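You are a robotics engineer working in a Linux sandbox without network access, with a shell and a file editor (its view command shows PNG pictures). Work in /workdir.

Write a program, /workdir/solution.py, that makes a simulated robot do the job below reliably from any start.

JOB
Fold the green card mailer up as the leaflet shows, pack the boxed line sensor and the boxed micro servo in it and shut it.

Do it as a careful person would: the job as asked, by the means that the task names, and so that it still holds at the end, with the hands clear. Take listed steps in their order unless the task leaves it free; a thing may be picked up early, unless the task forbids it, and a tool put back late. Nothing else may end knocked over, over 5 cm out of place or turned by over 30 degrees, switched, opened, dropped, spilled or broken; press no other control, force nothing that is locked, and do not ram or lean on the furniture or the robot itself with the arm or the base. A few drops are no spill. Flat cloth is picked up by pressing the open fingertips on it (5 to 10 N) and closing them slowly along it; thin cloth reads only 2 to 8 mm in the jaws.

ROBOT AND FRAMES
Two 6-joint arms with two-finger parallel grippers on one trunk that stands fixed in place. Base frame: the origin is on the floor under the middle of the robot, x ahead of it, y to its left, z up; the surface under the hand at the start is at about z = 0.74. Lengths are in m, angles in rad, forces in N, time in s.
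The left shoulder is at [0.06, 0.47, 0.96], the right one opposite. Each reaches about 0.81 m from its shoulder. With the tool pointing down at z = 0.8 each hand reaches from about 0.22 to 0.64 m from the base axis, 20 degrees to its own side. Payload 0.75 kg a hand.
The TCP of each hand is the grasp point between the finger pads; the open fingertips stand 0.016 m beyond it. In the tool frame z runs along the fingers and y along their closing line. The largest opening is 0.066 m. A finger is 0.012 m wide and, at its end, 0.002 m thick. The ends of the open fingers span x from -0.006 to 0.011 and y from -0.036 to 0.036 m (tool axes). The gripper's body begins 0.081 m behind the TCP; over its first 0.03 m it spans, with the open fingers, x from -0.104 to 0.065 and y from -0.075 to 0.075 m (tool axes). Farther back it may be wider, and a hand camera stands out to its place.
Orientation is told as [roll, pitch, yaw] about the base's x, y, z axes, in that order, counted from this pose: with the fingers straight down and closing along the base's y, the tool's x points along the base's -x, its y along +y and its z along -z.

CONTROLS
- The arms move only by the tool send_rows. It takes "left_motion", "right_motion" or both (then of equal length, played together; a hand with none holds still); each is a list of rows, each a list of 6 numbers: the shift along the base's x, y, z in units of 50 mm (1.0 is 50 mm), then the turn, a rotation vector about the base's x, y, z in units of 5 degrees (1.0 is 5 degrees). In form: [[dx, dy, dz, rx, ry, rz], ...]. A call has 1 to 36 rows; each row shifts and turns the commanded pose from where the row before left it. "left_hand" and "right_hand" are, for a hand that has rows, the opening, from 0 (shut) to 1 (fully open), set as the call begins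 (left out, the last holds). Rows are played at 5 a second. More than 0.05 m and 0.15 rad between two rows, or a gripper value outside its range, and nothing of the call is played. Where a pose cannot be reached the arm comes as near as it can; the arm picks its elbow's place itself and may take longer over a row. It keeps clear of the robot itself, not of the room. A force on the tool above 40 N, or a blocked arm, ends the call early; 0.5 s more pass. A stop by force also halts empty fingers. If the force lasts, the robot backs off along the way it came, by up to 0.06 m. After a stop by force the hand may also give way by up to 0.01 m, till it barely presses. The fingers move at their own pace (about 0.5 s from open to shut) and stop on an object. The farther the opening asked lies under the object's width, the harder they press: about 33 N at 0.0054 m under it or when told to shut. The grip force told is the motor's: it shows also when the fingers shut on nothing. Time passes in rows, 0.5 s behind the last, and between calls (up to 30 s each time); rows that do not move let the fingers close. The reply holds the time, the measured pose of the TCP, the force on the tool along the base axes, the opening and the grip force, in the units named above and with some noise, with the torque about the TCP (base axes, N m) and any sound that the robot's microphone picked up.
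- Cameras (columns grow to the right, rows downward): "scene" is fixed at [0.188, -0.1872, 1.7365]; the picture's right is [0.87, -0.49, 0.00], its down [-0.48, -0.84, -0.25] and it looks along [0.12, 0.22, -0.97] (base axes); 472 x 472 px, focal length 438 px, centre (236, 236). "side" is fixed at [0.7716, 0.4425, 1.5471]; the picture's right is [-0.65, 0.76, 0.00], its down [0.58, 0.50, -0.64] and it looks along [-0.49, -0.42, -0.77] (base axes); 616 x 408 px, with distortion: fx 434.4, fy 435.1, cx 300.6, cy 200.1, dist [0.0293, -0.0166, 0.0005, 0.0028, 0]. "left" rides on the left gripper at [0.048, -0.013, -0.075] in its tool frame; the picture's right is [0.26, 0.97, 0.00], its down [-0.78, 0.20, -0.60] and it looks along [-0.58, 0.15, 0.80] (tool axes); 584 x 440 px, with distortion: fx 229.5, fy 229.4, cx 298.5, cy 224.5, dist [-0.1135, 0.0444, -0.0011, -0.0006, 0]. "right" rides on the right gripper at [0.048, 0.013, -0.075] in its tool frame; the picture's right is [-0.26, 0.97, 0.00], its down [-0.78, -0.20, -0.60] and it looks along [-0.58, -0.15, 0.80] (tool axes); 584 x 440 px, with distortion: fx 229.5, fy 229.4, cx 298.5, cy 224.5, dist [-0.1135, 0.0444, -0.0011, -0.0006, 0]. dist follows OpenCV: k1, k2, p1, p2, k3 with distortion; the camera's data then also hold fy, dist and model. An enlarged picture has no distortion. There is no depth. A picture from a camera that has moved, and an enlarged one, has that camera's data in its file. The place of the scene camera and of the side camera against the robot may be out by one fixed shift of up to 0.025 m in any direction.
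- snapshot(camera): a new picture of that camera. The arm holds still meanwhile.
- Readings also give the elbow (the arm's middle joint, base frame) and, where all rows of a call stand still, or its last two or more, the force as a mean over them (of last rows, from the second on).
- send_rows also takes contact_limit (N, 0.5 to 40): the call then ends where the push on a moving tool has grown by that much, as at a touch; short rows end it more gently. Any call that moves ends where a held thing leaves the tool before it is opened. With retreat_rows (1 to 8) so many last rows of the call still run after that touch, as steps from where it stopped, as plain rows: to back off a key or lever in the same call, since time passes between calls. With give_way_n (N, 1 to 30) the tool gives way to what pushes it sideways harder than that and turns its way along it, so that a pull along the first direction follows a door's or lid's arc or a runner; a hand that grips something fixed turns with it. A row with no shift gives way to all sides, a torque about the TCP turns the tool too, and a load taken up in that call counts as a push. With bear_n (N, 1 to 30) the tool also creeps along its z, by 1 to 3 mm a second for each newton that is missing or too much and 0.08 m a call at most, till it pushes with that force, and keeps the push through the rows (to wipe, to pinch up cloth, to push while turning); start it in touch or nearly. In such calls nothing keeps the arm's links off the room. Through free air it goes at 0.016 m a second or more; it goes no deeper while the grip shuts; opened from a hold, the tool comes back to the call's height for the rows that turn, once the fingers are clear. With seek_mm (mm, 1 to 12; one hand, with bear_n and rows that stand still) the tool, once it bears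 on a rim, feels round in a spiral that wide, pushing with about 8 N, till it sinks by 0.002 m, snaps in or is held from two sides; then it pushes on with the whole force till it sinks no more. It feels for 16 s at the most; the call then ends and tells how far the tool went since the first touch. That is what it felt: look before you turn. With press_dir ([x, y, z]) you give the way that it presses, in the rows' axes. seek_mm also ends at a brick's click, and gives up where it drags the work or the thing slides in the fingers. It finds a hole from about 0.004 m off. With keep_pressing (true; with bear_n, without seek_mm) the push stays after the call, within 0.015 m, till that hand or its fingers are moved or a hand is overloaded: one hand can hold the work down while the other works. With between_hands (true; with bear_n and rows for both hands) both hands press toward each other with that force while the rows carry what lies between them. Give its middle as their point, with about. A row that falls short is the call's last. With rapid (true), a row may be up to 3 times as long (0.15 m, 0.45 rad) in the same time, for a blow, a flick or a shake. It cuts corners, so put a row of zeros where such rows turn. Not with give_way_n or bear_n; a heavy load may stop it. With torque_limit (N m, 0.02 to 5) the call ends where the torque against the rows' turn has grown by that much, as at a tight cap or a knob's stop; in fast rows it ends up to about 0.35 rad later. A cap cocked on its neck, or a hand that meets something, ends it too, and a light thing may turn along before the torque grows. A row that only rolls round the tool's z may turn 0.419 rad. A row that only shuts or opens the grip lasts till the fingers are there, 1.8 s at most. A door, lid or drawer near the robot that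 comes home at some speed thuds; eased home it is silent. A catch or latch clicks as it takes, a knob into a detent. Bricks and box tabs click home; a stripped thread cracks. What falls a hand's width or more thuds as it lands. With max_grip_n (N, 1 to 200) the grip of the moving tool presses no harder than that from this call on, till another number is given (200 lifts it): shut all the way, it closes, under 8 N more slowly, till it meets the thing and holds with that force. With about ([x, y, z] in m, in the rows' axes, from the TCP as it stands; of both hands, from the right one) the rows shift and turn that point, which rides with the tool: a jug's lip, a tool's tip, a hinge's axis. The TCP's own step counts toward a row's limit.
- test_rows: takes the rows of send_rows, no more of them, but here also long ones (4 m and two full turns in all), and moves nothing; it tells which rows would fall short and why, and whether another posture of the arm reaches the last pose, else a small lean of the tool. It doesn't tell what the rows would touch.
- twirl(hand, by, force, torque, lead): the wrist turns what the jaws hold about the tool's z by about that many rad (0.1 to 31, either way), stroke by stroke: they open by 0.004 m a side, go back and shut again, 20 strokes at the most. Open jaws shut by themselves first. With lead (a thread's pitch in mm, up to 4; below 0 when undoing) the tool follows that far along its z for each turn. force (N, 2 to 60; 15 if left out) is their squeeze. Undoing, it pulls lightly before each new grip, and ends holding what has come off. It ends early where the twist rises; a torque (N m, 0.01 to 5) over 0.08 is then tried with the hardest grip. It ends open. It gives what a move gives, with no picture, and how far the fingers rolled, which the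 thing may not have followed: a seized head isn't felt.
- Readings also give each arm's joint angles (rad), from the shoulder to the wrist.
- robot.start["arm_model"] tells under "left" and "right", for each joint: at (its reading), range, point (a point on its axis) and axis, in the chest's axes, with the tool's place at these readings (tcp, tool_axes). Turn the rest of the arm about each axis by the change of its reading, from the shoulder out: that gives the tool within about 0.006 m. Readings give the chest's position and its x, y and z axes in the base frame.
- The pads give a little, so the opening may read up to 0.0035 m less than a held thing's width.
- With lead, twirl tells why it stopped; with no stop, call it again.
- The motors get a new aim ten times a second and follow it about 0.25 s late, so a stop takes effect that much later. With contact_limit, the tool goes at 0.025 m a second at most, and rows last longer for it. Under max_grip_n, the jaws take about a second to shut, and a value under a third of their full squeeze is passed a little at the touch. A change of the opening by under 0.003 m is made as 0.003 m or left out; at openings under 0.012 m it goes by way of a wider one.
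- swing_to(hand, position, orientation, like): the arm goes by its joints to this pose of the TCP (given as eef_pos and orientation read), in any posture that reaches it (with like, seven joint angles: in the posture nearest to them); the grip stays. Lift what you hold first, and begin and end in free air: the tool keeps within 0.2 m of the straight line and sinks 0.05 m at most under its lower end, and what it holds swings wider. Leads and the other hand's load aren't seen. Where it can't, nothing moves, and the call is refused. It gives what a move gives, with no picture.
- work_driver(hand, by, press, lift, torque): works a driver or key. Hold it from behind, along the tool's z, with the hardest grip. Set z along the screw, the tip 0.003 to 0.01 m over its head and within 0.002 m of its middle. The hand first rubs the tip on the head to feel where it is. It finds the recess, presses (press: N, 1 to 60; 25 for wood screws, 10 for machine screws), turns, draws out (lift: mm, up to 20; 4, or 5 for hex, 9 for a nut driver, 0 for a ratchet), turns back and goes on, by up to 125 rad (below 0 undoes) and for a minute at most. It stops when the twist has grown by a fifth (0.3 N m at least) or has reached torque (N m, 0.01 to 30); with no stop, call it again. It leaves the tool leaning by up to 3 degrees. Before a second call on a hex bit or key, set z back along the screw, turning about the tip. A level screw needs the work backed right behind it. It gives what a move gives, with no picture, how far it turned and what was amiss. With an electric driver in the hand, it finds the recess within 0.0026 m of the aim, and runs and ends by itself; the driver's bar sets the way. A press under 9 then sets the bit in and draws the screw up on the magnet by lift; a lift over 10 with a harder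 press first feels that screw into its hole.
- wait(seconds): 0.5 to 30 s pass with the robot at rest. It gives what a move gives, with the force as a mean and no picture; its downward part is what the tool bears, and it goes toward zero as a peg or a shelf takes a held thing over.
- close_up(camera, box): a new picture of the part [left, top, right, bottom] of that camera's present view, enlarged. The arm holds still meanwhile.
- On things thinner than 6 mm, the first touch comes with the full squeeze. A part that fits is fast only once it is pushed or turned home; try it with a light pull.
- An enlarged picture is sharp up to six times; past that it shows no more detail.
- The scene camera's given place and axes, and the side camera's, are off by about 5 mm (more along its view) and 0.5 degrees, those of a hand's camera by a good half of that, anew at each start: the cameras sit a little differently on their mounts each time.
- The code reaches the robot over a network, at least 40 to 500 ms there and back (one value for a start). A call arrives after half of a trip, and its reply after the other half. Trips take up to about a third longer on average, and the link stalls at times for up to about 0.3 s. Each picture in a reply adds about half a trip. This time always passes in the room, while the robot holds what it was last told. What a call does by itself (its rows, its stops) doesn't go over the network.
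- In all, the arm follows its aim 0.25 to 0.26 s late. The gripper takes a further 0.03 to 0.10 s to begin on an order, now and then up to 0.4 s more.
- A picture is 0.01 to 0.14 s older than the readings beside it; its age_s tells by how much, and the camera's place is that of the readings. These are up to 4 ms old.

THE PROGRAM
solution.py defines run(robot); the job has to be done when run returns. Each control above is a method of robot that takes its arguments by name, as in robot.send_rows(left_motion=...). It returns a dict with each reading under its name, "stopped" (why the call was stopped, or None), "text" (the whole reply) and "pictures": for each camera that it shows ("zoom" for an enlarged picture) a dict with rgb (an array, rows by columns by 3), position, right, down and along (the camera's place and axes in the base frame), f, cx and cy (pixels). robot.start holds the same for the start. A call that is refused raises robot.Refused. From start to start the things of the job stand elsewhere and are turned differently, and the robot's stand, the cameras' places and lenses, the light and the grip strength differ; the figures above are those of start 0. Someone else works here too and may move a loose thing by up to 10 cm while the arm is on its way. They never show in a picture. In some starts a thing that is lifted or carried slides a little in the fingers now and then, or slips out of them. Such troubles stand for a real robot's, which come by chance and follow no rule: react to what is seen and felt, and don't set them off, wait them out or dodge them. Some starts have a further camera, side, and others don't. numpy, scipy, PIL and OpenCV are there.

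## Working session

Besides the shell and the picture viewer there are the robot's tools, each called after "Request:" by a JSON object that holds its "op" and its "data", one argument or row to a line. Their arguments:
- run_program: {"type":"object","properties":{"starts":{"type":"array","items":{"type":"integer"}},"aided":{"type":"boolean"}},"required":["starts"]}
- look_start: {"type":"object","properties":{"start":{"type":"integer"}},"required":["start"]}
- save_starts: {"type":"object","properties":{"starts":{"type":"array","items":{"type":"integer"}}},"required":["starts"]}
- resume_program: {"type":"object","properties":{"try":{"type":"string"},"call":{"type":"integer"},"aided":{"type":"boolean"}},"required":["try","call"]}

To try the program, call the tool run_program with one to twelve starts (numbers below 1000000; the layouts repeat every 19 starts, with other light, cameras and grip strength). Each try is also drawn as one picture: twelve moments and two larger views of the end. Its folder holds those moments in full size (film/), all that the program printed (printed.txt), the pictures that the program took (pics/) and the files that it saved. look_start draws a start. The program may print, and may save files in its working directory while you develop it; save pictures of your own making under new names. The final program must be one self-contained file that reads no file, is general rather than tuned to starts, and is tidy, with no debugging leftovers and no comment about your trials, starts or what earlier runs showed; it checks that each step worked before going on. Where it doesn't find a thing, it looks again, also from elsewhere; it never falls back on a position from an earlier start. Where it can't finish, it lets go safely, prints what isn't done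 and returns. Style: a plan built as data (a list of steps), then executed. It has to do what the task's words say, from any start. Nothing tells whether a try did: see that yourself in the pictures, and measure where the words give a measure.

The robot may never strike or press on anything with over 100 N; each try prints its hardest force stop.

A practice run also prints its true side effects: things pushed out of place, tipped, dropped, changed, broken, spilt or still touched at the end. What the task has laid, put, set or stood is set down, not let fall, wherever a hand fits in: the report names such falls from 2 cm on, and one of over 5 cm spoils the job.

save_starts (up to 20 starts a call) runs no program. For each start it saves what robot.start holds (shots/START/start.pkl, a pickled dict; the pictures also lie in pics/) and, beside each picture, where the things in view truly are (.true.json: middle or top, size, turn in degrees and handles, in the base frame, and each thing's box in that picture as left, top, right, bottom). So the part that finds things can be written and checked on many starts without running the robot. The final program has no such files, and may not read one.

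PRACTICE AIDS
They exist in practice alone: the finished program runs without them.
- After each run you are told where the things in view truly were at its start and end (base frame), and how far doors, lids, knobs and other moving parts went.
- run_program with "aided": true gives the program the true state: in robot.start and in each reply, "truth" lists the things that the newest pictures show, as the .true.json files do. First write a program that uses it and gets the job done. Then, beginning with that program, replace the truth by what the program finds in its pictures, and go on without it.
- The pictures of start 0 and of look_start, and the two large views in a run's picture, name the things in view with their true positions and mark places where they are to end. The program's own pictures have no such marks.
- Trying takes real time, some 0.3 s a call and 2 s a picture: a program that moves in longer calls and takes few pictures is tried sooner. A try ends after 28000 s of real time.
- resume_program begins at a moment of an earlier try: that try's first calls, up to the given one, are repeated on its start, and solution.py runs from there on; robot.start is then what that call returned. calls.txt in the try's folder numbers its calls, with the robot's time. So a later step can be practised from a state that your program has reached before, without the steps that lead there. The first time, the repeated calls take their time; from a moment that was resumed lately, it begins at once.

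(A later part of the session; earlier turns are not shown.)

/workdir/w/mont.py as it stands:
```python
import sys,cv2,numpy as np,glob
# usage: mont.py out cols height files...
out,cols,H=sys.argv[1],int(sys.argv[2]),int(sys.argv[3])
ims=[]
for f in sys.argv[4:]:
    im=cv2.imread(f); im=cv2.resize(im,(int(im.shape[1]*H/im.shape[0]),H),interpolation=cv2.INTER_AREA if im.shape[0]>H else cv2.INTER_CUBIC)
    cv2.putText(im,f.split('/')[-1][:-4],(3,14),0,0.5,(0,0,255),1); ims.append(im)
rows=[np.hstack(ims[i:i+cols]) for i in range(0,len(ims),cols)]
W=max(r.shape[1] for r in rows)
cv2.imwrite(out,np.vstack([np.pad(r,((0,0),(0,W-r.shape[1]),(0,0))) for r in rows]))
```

```bash
cd /workdir/w; cat arm.py
```

```text
SIDES=('left','right'); SGN={'left':1,'right':-1}
DRAG=np.array([5,11.5,5,1,0,6])*1e-3
STIFF=np.array([43,265,227,78,37,10.4])
def logm(R): return Rot.from_matrix(R).as_rotvec()
def tip_of(h,q): p,R=fk(h,q)[:2]; return p+R@TIP,R
def joints_for(h,P,R): return ik(h,np.asarray(P)-R@TIP,R)
def sag(h,q):
    p,R,el,wr=fk(h,q); out=rz(-SGN[h]*q[0])[:,0]; c=p-0.12*R[:,2]-0.01*R[:,0]
    t2=9.81*(0.7*(wr-el)+0.9*(c-el))@out; t1=t2+9.81*2.6*(el-SH[h])@out
    return np.array([0,0.002*t1,0.0013*t2,0,0,0])
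class Arm:
    def __init__(s,h,r):
        s.h=h; s.off=np.zeros(6); s.drag=np.zeros(6); s.bias=np.zeros(6); s.grip=1.0; s.read(r); s.restart()
    def read(s,r):
        h=s.h; s.q=np.delete(r[h+'_joint angles'],2); s.p=np.array(r[h+'_eef_pos']); s.R=rot_of(r[h+'_orientation'])
        s.force=np.array(r[h+'_wrist_force']); s.width=r[h+'_grip_width']
    def restart(s): s.sent=(s.p,s.R); s.aim=s.q.copy(); s.drag[:]=0; s.push=np.zeros(3)
    def pose(s):
        P,R=tip_of(s.h,s.q+s.off); return P+s.p-fk(s.h,s.q)[0],R
    def goal(s): return tip_of(s.h,s.aim+s.off)
    def error(s):
        (P,R),(Pg,Rg)=s.pose(),s.goal(); return np.r_[P-Pg,logm(R@Rg.T)]
    def row(s,q):
        s.push=q[6:]; q=q[:6]-s.off; s.drag=np.clip(s.drag+(q-s.aim)/0.003,-1,1); s.aim=q
        P,R=tip_of(s.h,q+DRAG*s.drag-sag(s.h,q)+jac(s.h,q+s.off)[:3].T@s.push/STIFF); R=rv(-s.bias[3:])@R; p=P-s.bias[:3]-[0,0,0.007]-R@TIP
        d,w=p-s.sent[0],logm(R@s.sent[1].T); k=min(1,0.049/max(np.linalg.norm(d),1e-9),0.148/max(np.linalg.norm(w),1e-9))
        s.sent=(s.sent[0]+k*d,rv(k*w)@s.sent[1])
        return [*(k*d/0.05),*(k*w/np.radians(5))]
    def leg(s,x0,by_joints,P,R,F=(0,0,0)):
        """function of 0..1 -> joints and push"""
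        q1=joints_for(s.h,P,R)
        if q1 is None: raise ValueError(f'{s.h} out of reach {P}')
        x1=np.r_[q1,F]
        if by_joints: return lambda t:x0+(x1-x0)*t
        P0,Ra=tip_of(s.h,x0); w=logm(R@Ra.T)
        return lambda t:np.r_[joints_for(s.h,P0+(P-P0)*t,rv(w*t)@Ra),(x0+(x1-x0)*t)[6:]]
class Rig:
    def __init__(s,robot):
        s.robot=robot; s.last=robot.start; s.arm={h:Arm(h,robot.start) for h in SIDES}; s.calls=0
    def go(s,paths,speed=0.1,grip=None,by_joints=False,rest=0,learn=False,**kw):
        """paths: {hand: [(P,R),...]}; speed m/s"""
        n=max(len(p) for p in paths.values()); at={h:np.r_[s.arm[h].aim+s.arm[h].off,s.arm[h].push] for h in paths}; pts={h:[at[h]] for h in paths}; T=[0]
        for k in range(n):
            legs={h:s.arm[h].leg(at[h],by_joints,*p[min(k,len(p)-1)]) for h,p in paths.items()}
            for t in np.linspace(0,1,9)[1:]:
                dt=1e-6
                for h in paths:
                    q=legs[h](t); (P0,Ra),(P1,Rb)=tip_of(h,at[h]),tip_of(h,q)
                    dt=max(dt,np.linalg.norm(P1-P0)/speed,np.linalg.norm(logm(Rb@Ra.T))/min(0.6,speed*12),np.abs(q-at[h])[:6].max()/min(1.0,speed*20),np.abs(q-at[h])[6:].max()/15); at[h]=q; pts[h].append(q)
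                T.append(T[-1]+dt)
        N=max(1,int(np.ceil(T[-1]/0.2))); ts=np.r_[np.linspace(0,T[-1],N+1)[1:],[T[-1]]*rest]
        Q={h:np.column_stack([np.interp(ts,T,c) for c in np.array(pts[h]).T]) for h in paths}
        for h,g in (grip or {}).items(): s.arm[h].grip=g; kw[h+'_hand']=g
        for i in range(0,len(ts),36):
            s.take(s.robot.send_rows(**{h+'_motion':[s.arm[h].row(q) for q in Q[h][i:i+36]] for h in paths},**kw))
            if s.last['stopped'] or 'out of reach' in s.last['text']:
                print('STOPPED',s.last['stopped'])
                for h in paths: s.arm[h].restart()
                return False
        if learn:
            for h in paths: s.arm[h].bias+=s.arm[h].error()*np.array([.7,.7,.7,.4,.4,.4])
        return True
    def take(s,r):
        s.last=r; s.calls+=1
        for a in s.arm.values(): a.read(r)
        with open('log.jsonl','a') as f:
            f.write(json.dumps({'arm':{h:{'sent':[a.sent[0].tolist(),a.sent[1].tolist()],'aim':a.aim.tolist(),'drag':a.drag.tolist(),'bias':a.bias.tolist(),'off':a.off.tolist(),'push':a.push.tolist(),'grip':a.grip} for h,a in s.arm.items()},'r':{k:v for k,v in r.items() if k!='pictures'}})+'\n')
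    def restore(s,run):
        for l in open(f'/workdir/runs/{run}/log.jsonl'):
            d=json.loads(l)
            if d['r']['time_s']>s.robot.start['time_s']+1e-6: break
            keep=d
        for h,a in s.arm.items():
            d=keep['arm'][h]; a.sent=tuple(map(np.array,d['sent'])); a.grip=d['grip']
            for k in('aim','drag','bias','off','push'): setattr(a,k,np.array(d[k]))
import pickle
class Halt(Exception): pass
class Dev:
    """Experiment helpers in the mailer frame (mm, z from the bench)."""
    def __init__(s,robot,start=7,run=None):
        if run is None: start=0 if abs(robot.start['left_eef_pos'][1]-0.0828)<1e-3 else 7
        s.rig=Rig(robot); s.robot=robot; pose,s.cal=pickle.load(open(f'/workdir/w/cal{start}.pkl','rb')); s.M=np.r_[pose[:2],0.74]; s.yaw=pose[2]; s.side=1; s.ang={}; s.fold={}; s.was={}
        s.shift=pose-{7:(0.3552,0.0104,0),0:(0.3322,-0.0519,0.003)}[start]
        for h in SIDES: s.rig.arm[h].off=s.cal[h][:6]
        if run: s.rig.restore(run)
        s.track()
    def track(s):
        for t in s.rig.last.get('truth',[]):
            if t['name']=='green card mailer' and t['tilt']<3:
                c=np.array(t['centre'][:2])+s.shift[:2]; y=np.radians(t['yaw']+90)+s.shift[2]; s.seen=t
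                if np.abs(c-s.M[:2]).max()>0.0009: s.M[:2]=c
                if abs(y-s.yaw)>0.012: s.yaw=y
        s.ang.update(angles(s.rig.last))
    def W(s,p,R,F=(0,0,0)):
        if s.side<0: m=np.diag([1.,-1,1]); p,R,F=m@np.array(p,float),m@R@m,m@np.array(F,float)
        return s.M+rz(s.yaw)@np.array(p,float)*1e-3,rz(s.yaw)@R,rz(s.yaw)@F
    def go(s,tag,speed=0.1,quiet=False,fold={},**k):
        if s.side<0:
            k={{'L':'R','R':'L'}.get(a,a):b for a,b in k.items()}; fold={{'L':'R','R':'L'}.get(a[0],a[0])+a[1:]:b for a,b in fold.items()}
            if 'grip' in k: k['grip']={SIDES[a=='left']:b for a,b in k['grip'].items()}
        if s.fold is not None: s.was=s.fold; s.fold={**s.fold,**fold}
        paths={h:[s.W(*x) for x in k.pop(h[0].upper())] for h in SIDES if h[0].upper() in k}
        M,yaw=s.M.copy(),s.yaw
        ok=s.rig.go(paths,speed,**k)
        if not ok and 'held thing' in str(s.rig.last['stopped']): ok=s.rig.go({h:p[-1:] for h,p in paths.items()},speed,**k)
        o=tag; s.track()
        if tag=='drag' and 'Fake' in str(s.robot):
            s.M[:2]=s.goal[:2]; s.yaw=s.goal[2]
            for t in s.rig.last.get('truth',[]):
                if t['name']=='green card mailer': t['centre'][:2]=s.goal[:2]-s.shift[:2]; t['yaw']=np.degrees(s.goal[2]-s.shift[2])-90
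        for h in paths:
            a=s.rig.arm[h]; Q=rz(-yaw)
            o+=f" {h[0]}{f3(Q@(a.pose()[0]-M)*1e3)}e{f3(Q@a.error()[:3]*1e3,0)}F{f3(Q@a.force,0)}"
        if not quiet or not ok or extra(s.rig.last): print(o,state(s.rig.last),*extra(s.rig.last))
        if not ok: raise Halt
        return ok
    def hold(s,t): s.rig.take(s.robot.wait(seconds=t)); s.track(); print('held',state(s.rig.last))
    def hand(s,k): return s.rig.arm[SIDES[(k=='R')==(s.side>0)]]
    def tip(s,k): return np.array([1,s.side,1])*(rz(-s.yaw)@(s.hand(k).pose()[0]-s.M))*1e3
    def reach(s,tag,k,P,R,F=(0,0,0),axes=(1,1,1),n=2):
        x=np.array(P,float)
        for _ in range(n):
            e=(s.tip(k)-P)*axes
            if np.linalg.norm(e)<1.2: break
            x=x-np.clip(e,-12,12); s.go(tag,0.03,**{k:[(x,R,F)]},rest=1)
    def look(s,tag):
        for c in('left','right','scene'):
            r=s.robot.snapshot(camera=c)
            pickle.dump({'tag':tag,'side':s.side,'r':r,'M':s.M,'yaw':s.yaw,'fold':s.fold,'ang':s.ang,'last':s.rig.last,'cal':s.cal,'shift':s.shift},open(f"look_{s.rig.last['time_s']:06.1f}_{tag}_{c}.pkl",'wb'))
            s.ang.update(angles(r))
    def shot(s,*cams):
        for c in cams: s.robot.snapshot(camera=c)
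    def zoom(s,cam,p,size):
        import pickle
        c=pickle.load(open('/workdir/shots/7/start.pkl','rb'))['pictures'][cam]; P=s.W(p,np.eye(3))[0]; u,v=project(c,P)[0]; H,W=c['rgb'].shape[:2]
        r=size/2*c['f']/((P-c['position'])@c['along']); w=r*W/H
        u=np.clip(u,w,W-w); v=np.clip(v,r,H-r); s.robot.close_up(camera=cam,box=[int(u-w),int(v-r),int(u+w),int(v+r)])
def pad(X,R,s,gap,F=(0,0,0)): return (np.array(X,float)-s*gap/2*R[:,1],R,F)
def cs(a): return np.cos(np.radians(a)),np.sin(np.radians(a))
def about(H,e,a,r,off=0,n=(0,0,1)):
    c,s=cs(a); e=np.array(e,float); n=np.array(n,float)
    return np.array(H,float)+r*(c*e+s*n)+off*(s*e-c*n),c*e+s*n
def tool(du,dv,y):
    """Hand stands du, dv degrees towards +u, +v of its tip."""
    return frame(-unit([np.tan(np.radians(du)),np.tan(np.radians(dv)),1]),y)
def T(du,dv,ro): return tool(du,dv,(*cs(ro),0))
def joystick(H,e,L,R,top,N=5):
    """land, preload, arc with the pad of the open gripper's outer finger"""
    e=np.array(e,float); X=np.array(H,float)+e*L; X[2]=0; k=np.sign(R[:,1]@e)
    land=[pad(X+3*e+[0,0,7],R,k,66.6),pad(X+3*e,R,k,66.6,(0,0,-4))]
    load=[pad(X,R,k,66.6,-N*e+[0,0,-2])]
    arc=[]
    for a in np.linspace(0,top,int(top/10)+1)[1:]:
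        P,d=about(H,e,a,L,1.2); arc.append(pad(P,R,k,66.6,-N*d))
    return land,load,arc
def on_panel(name,fold,p,Rl):
    R,t=place_panels((0,0,0.0015,0),fold)[name]; return R@np.array(p,float)+t*1e3,R@Rl
```

Request:
{"op": "resume_program", "data": {
  "try": "037_start7",
  "call": 66,
  "aided": true
}}

```text
start 7: the program ran to its end; ended at 326 s after 88 calls; force stops 1, the hardest at 41 N; side effects: post box right side is still touched; post box right inner is still touched; post box left side is still touched; post box left back ear is still touched; picture: runs/038_start7/film.png
truly, at the start (base frame, m): green card mailer middle [0.355, 0.01, 0.741], turned -90.0 degrees; boxed line sensor middle [0.456, -0.285, 0.748], turned -122.0 degrees; green card mailer inside top [0.359, 0.01, 0.743], turned -90.0 degrees; boxed micro servo middle [0.414, 0.328, 0.748], turned -103.0 degrees; green card mailer left outer wall middle [0.355, 0.133, 0.741], turned to -0.0 degrees (shut 90.0, open 0.0); green card mailer left wall top middle [0.355, 0.166, 0.741], turned to 0.0 degrees (shut 90.0, open 0.0); green card mailer left front ear middle [0.273, 0.124, 0.741], turned to -0.0 degrees (shut 90.0, open 0.0); green card mailer left inner wall middle [0.355, 0.199, 0.741], turned to 0.0 degrees (shut 90.0, open 0.0); green card mailer left back ear middle [0.437, 0.124, 0.741], turned to 0.0 degrees (shut 90.0, open 0.0); green card mailer right wall top middle [0.355, -0.145, 0.741], turned to 0.0 degrees (shut 90.0, open 0.0); green card mailer right outer wall middle [0.355, -0.113, 0.741], turned to -0.0 degrees (shut 90.0, open 0.0); green card mailer right inner wall middle [0.355, -0.178, 0.741], turned to 0.0 degrees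 (shut 90.0, open 0.0); green card mailer right front ear middle [0.273, -0.103, 0.741], turned to -0.0 degrees (shut 90.0, open 0.0); green card mailer front wall middle [0.272, 0.01, 0.741], turned to 0.0 degrees (shut 90.0, open 0.0); green card mailer right back ear middle [0.438, -0.103, 0.741], turned to 0.0 degrees (shut 90.0, open 0.0); green card mailer back wall middle [0.439, 0.01, 0.741], turned to -0.0 degrees (shut 90.0, open 0.0)
truly, at the end (base frame, m): green card mailer middle [0.379, 0.104, 0.743], turned -86.0 degrees; boxed line sensor middle [0.456, -0.285, 0.748], turned -122.0 degrees; green card mailer inside top [0.383, 0.105, 0.745], turned -86.0 degrees; boxed micro servo middle [0.417, 0.331, 0.748], turned -102.0 degrees; green card mailer right wall top middle [0.386, 0.013, 0.801], turned to 77.2 degrees (shut 90.0, open 0.0); green card mailer right outer wall middle [0.387, 0.01, 0.771], turned to 89.0 degrees (shut 90.0, open 0.0); green card mailer right inner wall middle [0.386, 0.022, 0.774], turned to 92.7 degrees (shut 90.0, open 0.0); green card mailer left outer wall middle [0.37, 0.227, 0.746], turned to -0.4 degrees (shut 90.0, open 0.0); green card mailer right front ear middle [0.356, 0.012, 0.77], turned to 89.4 degrees (shut 90.0, open 0.0); green card mailer left back ear middle [0.408, 0.187, 0.775], turned to 111.3 degrees (shut 90.0, open 0.0); green card mailer left wall top middle [0.367, 0.26, 0.747], turned to 9.1 degrees (shut 90.0, open 0.0); green card mailer right back ear middle [0.419, 0.016, 0.772], turned to 89.3 degrees (shut 90.0, open 0.0); green card mailer left front ear middle [0.342, 0.191, 0.774], turned to 90.8 degrees (shut 90.0, open 0.0); green card mailer left inner wall middle [0.365,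 0.29, 0.756], turned to 7.5 degrees (shut 90.0, open 0.0); green card mailer right lid wing middle [0.452, 0.004, 0.853], turned to -0.2 degrees (shut 90.0, open 0.0); green card mailer left lid wing middle [0.435, 0.21, 0.857], turned to 4.3 degrees (shut 90.0, open 0.0)
truly, parts that move: green card mailer left outer wall turns from 90 (shut) to 0 (open) degrees: -0 at the start, -4.9 to 2.5 on the way, -0.4 at the end; green card mailer left wall top turns from 90 (shut) to 0 (open) degrees: 0 at the start, -0.1 to 9.1 on the way, 9.1 at the end; green card mailer left front ear turns from 90 (shut) to 0 (open) degrees: -0 at the start, -39.7 to 153.3 on the way, 90.8 at the end; green card mailer left inner wall turns from 90 (shut) to 0 (open) degrees: 0 at the start, 0 to 7.5 on the way, 7.5 at the end; green card mailer left back ear turns from 90 (shut) to 0 (open) degrees: 0 at the start, -61.6 to 151.6 on the way, 111.3 at the end; green card mailer right wall top turns from 90 (shut) to 0 (open) degrees: 0 at the start, -0.5 to 99.1 on the way, 77.2 at the end; green card mailer right outer wall turns from 90 (shut) to 0 (open) degrees: -0 at the start, -1.4 to 90.4 on the way, 89 at the end; green card mailer right inner wall turns from 90 (shut) to 0 (open) degrees: 0 at the start, 0 to 92.8 on the way, 92.7 at the end
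 -43.2 89.0]e[-6 4 1]F[-3 -4 4] M[382 25 741]-91/0 Lbackear=90 Lfrontear=91 Louter=1 Rbackear=90 Rfrontear=90 Rinner=13 Router=90 Rtop=44 back=87 front=90
rel l[-2.8 36.5 3.4]e[-3 3 -2]F[4 -5 9] r[-1.8 -188.9 127.0]e[-1 -1 -1]F[2 4 -1] M[381 26 741]-91/0 Lbackear=90 Lfrontear=91 Llidwing=4 Rfrontear=90 Rinner=3 Rtop=20 back=87 front=90
c1 r[-1.5 -99.8 84.2]e[-0 0 0]F[-1 -5 1] M[381 27 741]-91/0 Lbackear=90 Lfrontear=91 Rbackear=90 Rfrontear=90 Rinner=5 Router=90 Rtop=27 back=87 front=90
c2 r[-0.1 -75.8 65.3]e[2 0 4]F[-2 -5 3] M[381 27 741]-91/0 Lbackear=90 Lfrontear=91 Rbackear=90 Rfrontear=90 Rinner=12 Router=90 Rtop=74 back=87 front=90
c3 r[-1.0 -74.9 49.8]e[2 1 5]F[-2 -5 2] M[381 27 741]-91/0 Lbackear=90 Lfrontear=91 Llidwing=4 Rbackear=90 Rfrontear=90 Rinner=11 Router=90 Rtop=98 back=87 front=90
c4 r[-2.0 -73.6 33.1]e[1 3 5]F[-2 -3 3] M[381 28 741]-91/0 Lbackear=90 Lfrontear=91 Llidwing=4 Rbackear=90 Rfrontear=90 Rinner=36 Router=90 Rtop=99 back=87 front=90
sq28 r[-2.7 -77.3 31.9]e[0 5 4]F[2 4 -1] M[381 31 741]-91/0 Lbackear=90 Lfrontear=91 Llidwing=4 Rbackear=90 Rfrontear=90 Rinner=51 Router=90 Rtop=99 back=87 front=90
0.0263
sq17 r[-2.2 -83.2 32.4]e[1 4 4]F[2 5 -1] M[381 32 742]-91/0 Lbackear=90 Lfrontear=91 Llidwing=4 Rbackear=89 Rfrontear=89 Rinner=63 Router=89 Rtop=97 back=87 front=90
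0.019
sq0 r[-1.3 -85.1 34.4]e[2 5 6]F[1 5 0] M[382 32 742]-91/0 Lbackear=90 Lfrontear=91 Llidwing=4 Rbackear=89 Rfrontear=89 Rinner=79 Router=89 Rtop=86 back=87 front=90
0.0162
held M[382 32 742]-91/0 Lbackear=90 Lfrontear=91 Llidwing=4 Rbackear=89 Rfrontear=89 Rinner=80 Router=89 Rtop=85 back=87 front=90
open r[-1.8 -86.8 34.1]e[1 3 6]F[-0 2 1] M[382 27 741]-91/0 Lbackear=90 Lfrontear=91 Llidwing=4 Rbackear=89 Rfrontear=89 Rinner=67 Router=88 Rtop=81 back=87 front=90
up r[-12.8 -88.3 90.8]e[2 2 1]F[3 4 -2] M[351 15 784]-90/31 Lbackear=90 Lfrontear=91 Llidwing=4 Louter=2 Ltop=1 Rbackear=89 Rfrontear=89 Rinner=63 Router=87 Rtop=78 front=90
STOPPED stopped in row 3 (right hand): the force on the tool passed its limit at 41 N (the readings are from after the stop); the commanded pose is now the measured one
land l[14.1 115.2 16.4]e[0 0 0]F[-3 3 4] r[1.8 -86.7 38.5]e[-0 0 -0]F[1 1 2] M[379 104 743]-86/1 Lbackear=111 Lfrontear=91 Linner=8 Llidwing=4 Ltop=9 Rbackear=89 Rfrontear=89 Rinner=93 Router=89 Rtop=77 stopped in row 3 (right hand): the force on the tool passed its limit at 41 N (the readings are from after the stop); the commanded pose is now the measured one
HALT
```

```bash
cd /workdir/runs/038_start7; cut -c1-260 printed.txt; ls pics; cat calls.txt | tail -100 | cut -c1-100 | head -120
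```

```text
e145 l[32.0 60.2 17.1]e[-1 1 0]F[-3 3 2] M[402 -5 741]-93/0 Lbackear=147 Lfrontear=-20 Llidwing=5 Rbackear=-34 Rfrontear=-20 back=84 front=90
fix l[33.0 58.9 16.2]e[-0 1 -0]F[-3 3 2] M[402 -5 741]-93/0 Lbackear=150 Lfrontear=-20 Llidwing=5 Rbackear=-34 Rfrontear=-20 back=84 front=90
held M[402 -5 741]-93/0 Lbackear=152 Lfrontear=-20 Llidwing=5 Rbackear=-34 Rfrontear=-20 back=84 front=90
ret l[18.0 122.6 14.6]e[2 1 -1]F[2 -2 -4] M[402 -5 741]-93/0 Lbackear=90 Lfrontear=-20 Llidwing=5 Rbackear=-34 Rfrontear=-20 back=84 front=90
e145 l[-36.0 60.4 15.9]e[-2 2 -1]F[-2 3 2] M[402 -5 741]-93/0 Lbackear=90 Lfrontear=152 Rbackear=-34 Rfrontear=-20 back=84 front=85
fix l[-34.7 57.1 16.9]e[-3 1 -1]F[-2 4 2] M[402 -5 741]-93/0 Lbackear=90 Lfrontear=153 Rbackear=-34 Rfrontear=-20 back=84 front=84
held M[402 -5 741]-93/0 Lbackear=90 Lfrontear=153 Rbackear=-34 Rfrontear=-20 back=84 front=84
ret l[-15.2 121.6 15.5]e[1 0 -0]F[2 -3 -4] M[402 -5 741]-93/0 Lbackear=90 Lfrontear=92 Llidwing=4 Rbackear=-34 Rfrontear=-20 back=84 front=84
e145 r[33.7 -59.7 16.2]e[1 -0 -0]F[-4 -2 2] M[392 0 741]-94/0 Lbackear=90 Lfrontear=91 Rbackear=150 Rfrontear=-20 back=84 front=84
fix r[33.1 -58.1 16.3]e[1 -0 -1]F[-2 -3 2] M[392 0 741]-94/0 Lbackear=90 Lfrontear=91 Rbackear=150 Rfrontear=-20 back=84 front=84
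held M[391 0 741]-94/0 Lbackear=90 Lfrontear=91 Rbackear=152 Rfrontear=-19 back=84 front=84
ret r[19.0 -121.7 14.6]e[3 -0 -1]F[2 3 -3] M[391 0 741]-94/0 Lbackear=90 Lfrontear=91 Rbackear=90 Rfrontear=-19 back=84 front=84
e145 r[-35.7 -59.1 17.1]e[-2 -1 0]F[-1 -3 1] M[392 0 741]-94/0 Lbackear=90 Lfrontear=91 Rbackear=90 Rfrontear=153 back=84 front=86
fix r[-34.0 -56.6 16.9]e[-2 1 1]F[-1 -2 1] M[392 0 741]-94/0 Lbackear=90 Lfrontear=91 Rbackear=90 Rfrontear=152 back=84 front=85
held M[392 0 741]-94/0 Lbackear=90 Lfrontear=91 Rbackear=90 Rfrontear=151 back=84 front=85
ret r[-15.9 -121.6 18.1]e[0 -0 2]F[1 2 -3] M[392 0 741]-94/0 Lbackear=90 Lfrontear=91 Rbackear=90 Rfrontear=90 back=84 front=85
nf r[-59.8 -70.1 44.6]e[-3 -0 -0]F[-7 -7 5] M[387 7 741]-94/0 Lbackear=90 Lfrontear=91 Rbackear=90 Rfrontear=90 back=84 front=92
nb r[57.2 -79.9 83.9]e[0 0 -1]F[5 3 -2] M[388 7 741]-94/0 Lbackear=90 Lfrontear=91 Llidwing=4 Rbackear=90 Rfrontear=90 Rlidwing=3 back=92 front=90 lid=1
away l[-10.3 34.2 83.7]e[2 -1 -1]F[1 -0 -3] r[0.2 -189.1 93.6]e[0 1 4]F[2 1 -2] M[388 7 741]-94/0 Lbackear=90 Lfrontear=91 Llidwing=4 Rlidwing=1 back=92 front=90 lid=1
mini r[-1.0 -180.6 23.2]e[-1 3 0]F[1 -8 -2] M[384 11 741]-94/0 Lbackear=90 Lfrontear=91 Rbackear=90 Rfrontear=90 Rinner=5 Router=2 Rtop=5 back=92 front=90 lid=1
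back l[-3.1 37.6 3.2]e[-3 5 -2]F[6 -6 12] r[0.2 -189.7 8.8]e[0 -2 1]F[-2 -5 8] M[381 15 741]-94/0 Lbackear=90 Lfrontear=91 Rbackear=90 Rfrontear=90 back=92 front=90 lid=1
in r[2.0 -182.3 8.4]e[2 0 0]F[-2 -7 5] M[381 15 741]-94/0 Lbackear=90 Lfrontear=91 Rbackear=90 Rfrontear=90 back=92 front=90 lid=1
a15 r[1.5 -176.0 39.8]e[2 1 1]F[1 -4 -2] M[380 16 741]-94/0 Lbackear=90 Lfrontear=91 Rbackear=90 Rfrontear=90 Rinner=7 Rlidwing=1 Router=8 Rtop=8 back=92 front=90 lid=1
a35 r[2.4 -157.1 76.6]e[2 1 1]F[1 -3 -2] M[380 17 741]-94/0 Lbackear=90 Lfrontear=91 Rbackear=90 Rfrontear=90 Rinner=14 Rlidwing=1 Router=21 Rtop=16 back=92 front=90 lid=1
a90 r[-4.6 -69.1 103.2]e[-2 3 2]F[0 -1 2] M[384 22 741]-91/0 Lbackear=90 Lfrontear=91 Rbackear=90 Rfrontear=90 Rinner=6 Router=82 Rtop=11 back=87 front=90
t25 l[-1.8 35.7 3.2]e[-2 3 -2]F[6 -4 13] r[-9.3 -53.2 96.5]e[-7 6 -1]F[-2 -6 1] M[383 23 741]-91/0 Lbackear=90 Lfrontear=91 Rbackear=90 Rfrontear=90 Rinner=12 Router=90 Rtop=21 back=87 front=90
t55 l[-2.5 36.9 3.6]e[-2 4 -1]F[7 -7 12] r[-8.3 -43.2 89.0]e[-6 4 1]F[-3 -4 4] M[382 25 741]-91/0 Lbackear=90 Lfrontear=91 Louter=1 Rbackear=90 Rfrontear=90 Rinner=13 Router=90 Rtop=44 back=87 front=90
rel l[-2.8 36.5 3.4]e[-3 3 -2]F[4 -5 9] r[-1.8 -188.9 127.0]e[-1 -1 -1]F[2 4 -1] M[381 26 741]-91/0 Lbackear=90 Lfrontear=91 Llidwing=4 Rfrontear=90 Rinner=3 Rtop=20 back=87 front=90
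c1 r[-1.5 -99.8 84.2]e[-0 0 0]F[-1 -5 1] M[381 27 741]-91/0 Lbackear=90 Lfrontear=91 Rbackear=90 Rfrontear=90 Rinner=5 Router=90 Rtop=27 back=87 front=90
c2 r[-0.1 -75.8 65.3]e[2 0 4]F[-2 -5 3] M[381 27 741]-91/0 Lbackear=90 Lfrontear=91 Rbackear=90 Rfrontear=90 Rinner=12 Router=90 Rtop=74 back=87 front=90
c3 r[-1.0 -74.9 49.8]e[2 1 5]F[-2 -5 2] M[381 27 741]-91/0 Lbackear=90 Lfrontear=91 Llidwing=4 Rbackear=90 Rfrontear=90 Rinner=11 Router=90 Rtop=98 back=87 front=90
c4 r[-2.0 -73.6 33.1]e[1 3 5]F[-2 -3 3] M[381 28 741]-91/0 Lbackear=90 Lfrontear=91 Llidwing=4 Rbackear=90 Rfrontear=90 Rinner=36 Router=90 Rtop=99 back=87 front=90
sq28 r[-2.7 -77.3 31.9]e[0 5 4]F[2 4 -1] M[381 31 741]-91/0 Lbackear=90 Lfrontear=91 Llidwing=4 Rbackear=90 Rfrontear=90 Rinner=51 Router=90 Rtop=99 back=87 front=90
0.0263
sq17 r[-2.2 -83.2 32.4]e[1 4 4]F[2 5 -1] M[381 32 742]-91/0 Lbackear=90 Lfrontear=91 Llidwing=4 Rbackear=89 Rfrontear=89 Rinner=63 Router=89 Rtop=97 back=87 front=90
0.019
sq0 r[-1.3 -85.1 34.4]e[2 5 6]F[1 5 0] M[382 32 742]-91/0 Lbackear=90 Lfrontear=91 Llidwing=4 Rbackear=89 Rfrontear=89 Rinner=79 Router=89 Rtop=86 back=87 front=90
0.0162
held M[382 32 742]-91/0 Lbackear=90 Lfrontear=91 Llidwing=4 Rbackear=89 Rfrontear=89 Rinner=80 Router=89 Rtop=85 back=87 front=90
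open r[-1.8 -86.8 34.1]e[1 3 6]F[-0 2 1] M[382 27 741]-91/0 Lbackear=90 Lfrontear=91 Llidwing=4 Rbackear=89 Rfrontear=89 Rinner=67 Router=88 Rtop=81 back=87 front=90
up r[-12.8 -88.3 90.8]e[2 2 1]F[3 4 -2] M[351 15 784]-90/31 Lbackear=90 Lfrontear=91 Llidwing=4 Louter=2 Ltop=1 Rbackear=89 Rfrontear=89 Rinner=63 Router=87 Rtop=78 front=90
STOPPED stopped in row 3 (right hand): the force on the tool passed its limit at 41 N (the readings are from after the stop); the commanded pose is now the measured one
land l[14.1 115.2 16.4]e[0 0 0]F[-3 3 4] r[1.8 -86.7 38.5]e[-0 0 -0]F[1 1 2] M[379 104 743]-86/1 Lbackear=111 Lfrontear=91 Linner=8 Llidwing=4 Ltop=9 Rbackear=89 Rfrontear=89 Rinner=93 Router=89 Rtop=77 stopped in row 3 (right hand): the force on the tool pass
HALT
089_left.json
089_left.png
090_right.json
090_right.png
091_scene.json
091_scene.png
094_zoom.json
094_zoom.png
102_zoom.json
102_zoom.png
112_left.json
112_left.png
113_right.json
113_right.png
114_scene.json
114_scene.png
117_zoom.json
117_zoom.png
124_zoom.json
124_zoom.png
139_left.json
139_left.png
140_right.json
140_right.png
141_scene.json
141_scene.png
144_zoom.json
144_zoom.png
157_left.json
157_left.png
158_right.json
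158_right.png
159_scene.json
159_scene.png
166_zoom.json
166_zoom.png
172_left.json
172_left.png
173_right.json
173_right.png
174_scene.json
174_scene.png
179_left.json
179_left.png
180_right.json
180_right.png
181_scene.json
181_scene.png
184_zoom.json
184_zoom.png
55 114.3 s send_rows
56 116.3 s send_rows
57 116.5 s snapshot
58 116.9 s snapshot
59 117.3 s snapshot
60 120.2 s send_rows
61 120.5 s close_up
62 123.0 s send_rows
63 125.8 s send_rows
64 131.6 s wait
65 139.3 s wait
66 143.3 s send_rows
67 147.3 s send_rows
68 147.6 s snapshot
69 148.0 s snapshot
70 148.4 s snapshot
71 150.0 s send_rows
72 153.6 s send_rows
73 153.8 s close_up
74 157.3 s send_rows
75 158.5 s send_rows
76 169.3 s wait
77 171.2 s send_rows
78 174.0 s send_rows
79 174.2 s close_up
80 177.7 s send_rows
81 178.9 s send_rows
82 189.6 s wait
83 191.6 s send_rows
84 194.4 s send_rows
85 200.4 s send_rows
86 200.7 s snapshot
87 201.1 s snapshot
88 201.4 s snapshot
89 203.1 s send_rows
90 206.6 s send_rows
91 206.9 s close_up
92 210.4 s send_rows
93 211.5 s send_rows
94 222.3 s wait
95 224.2 s send_rows
96 227.2 s send_rows
97 227.6 s close_up
98 231.1 s send_rows
99 232.2 s send_rows
100 243.0 s wait
101 244.9 s send_rows
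102 247.7 s send_rows
103 250.5 s send_rows
104 252.8 s send_rows
105 256.2 s send_rows
106 258.1 s send_rows
107 259.7 s send_rows
108 262.2 s send_rows
109 266.4 s send_rows
110 266.6 s snapshot
111 266.9 s snapshot
112 267.3 s snapshot
113 269.2 s send_rows
114 270.3 s send_rows
115 270.6 s close_up
116 273.5 s send_rows
117 274.8 s send_rows
118 277.2 s send_rows
119 279.1 s send_rows
120 280.7 s send_rows
121 282.4 s send_rows
122 284.6 s send_rows
123 286.6 s send_rows
124 288.1 s send_rows
125 289.7 s send_rows
126 292.4 s send_rows
127 292.6 s snapshot
128 292.9 s snapshot
129 293.3 s snapshot
130 294.8 s send_rows
131 297.3 s send_rows
132 299.1 s send_rows
133 302.1 s send_rows
134 303.5 s send_rows
135 304.8 s send_rows
136 305.1 s close_up
137 306.6 s send_rows
138 308.5 s send_rows
139 309.9 s send_rows
140 312.6 s wait
141 312.9 s snapshot
142 313.2 s snapshot
143 313.6 s snapshot
144 315.1 s send_rows
145 316.9 s send_rows
146 318.2 s send_rows
147 320.2 s send_rows
148 320.4 s snapshot
149 320.8 s snapshot
150 321.1 s snapshot
151 323.0 s send_rows
152 324.1 s send_rows
153 324.4 s close_up
154 325.7 s send_rows
```

View /workdir/runs/038_start7/film.png

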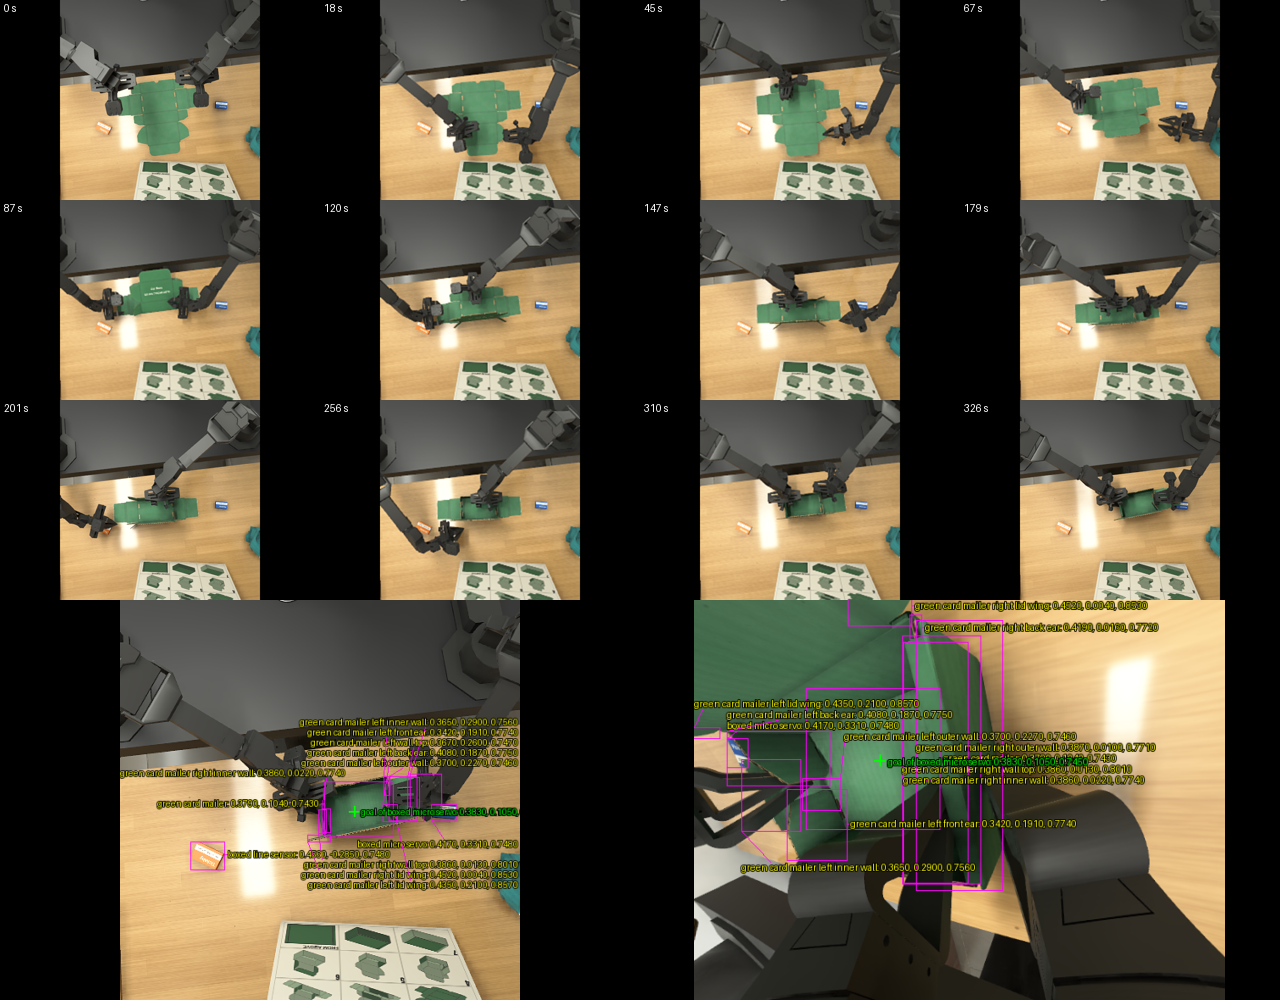

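```bash
cd /workdir/runs/038_start7; python3 ../../w/mont.py /workdir/w/m.png 2 520 pics/166_zoom.png pics/173_right.png pics/172_left.png pics/158_right.png; python3 - <<'E'
import json
for l in open('log.jsonl'):
    d=json.loads(l)['r']
    if 300<d['time_s']<318: print(d['time_s'],d['right_grip_width'],d['right_gripper_force'],d['right_wrist_force'],[l for l in d['text'].split('\n') if 'ound' in l or 'click' in l])
E
```

```text
302.1 0.0468 0.1 [-1.4, -3.4, 2.5] []
303.5 0.0468 0.0 [-1.8, -4.5, 2.0] []
304.8 0.0381 1.0 [-1.9, -2.5, 3.0] []
306.6 0.0263 1.2 [2.2, 4.3, -0.6] []
308.5 0.019 13.0 [2.3, 5.1, -0.9] []
309.9 0.0162 30.7 [1.3, 4.7, 0.2] []
312.6 0.0157 29.3 [2.8, 4.1, -0.1] []
315.1 0.0297 0.3 [-0.3, 1.6, 0.6] []
316.9 0.03 0.7 [2.7, 3.8, -2.5] []
```

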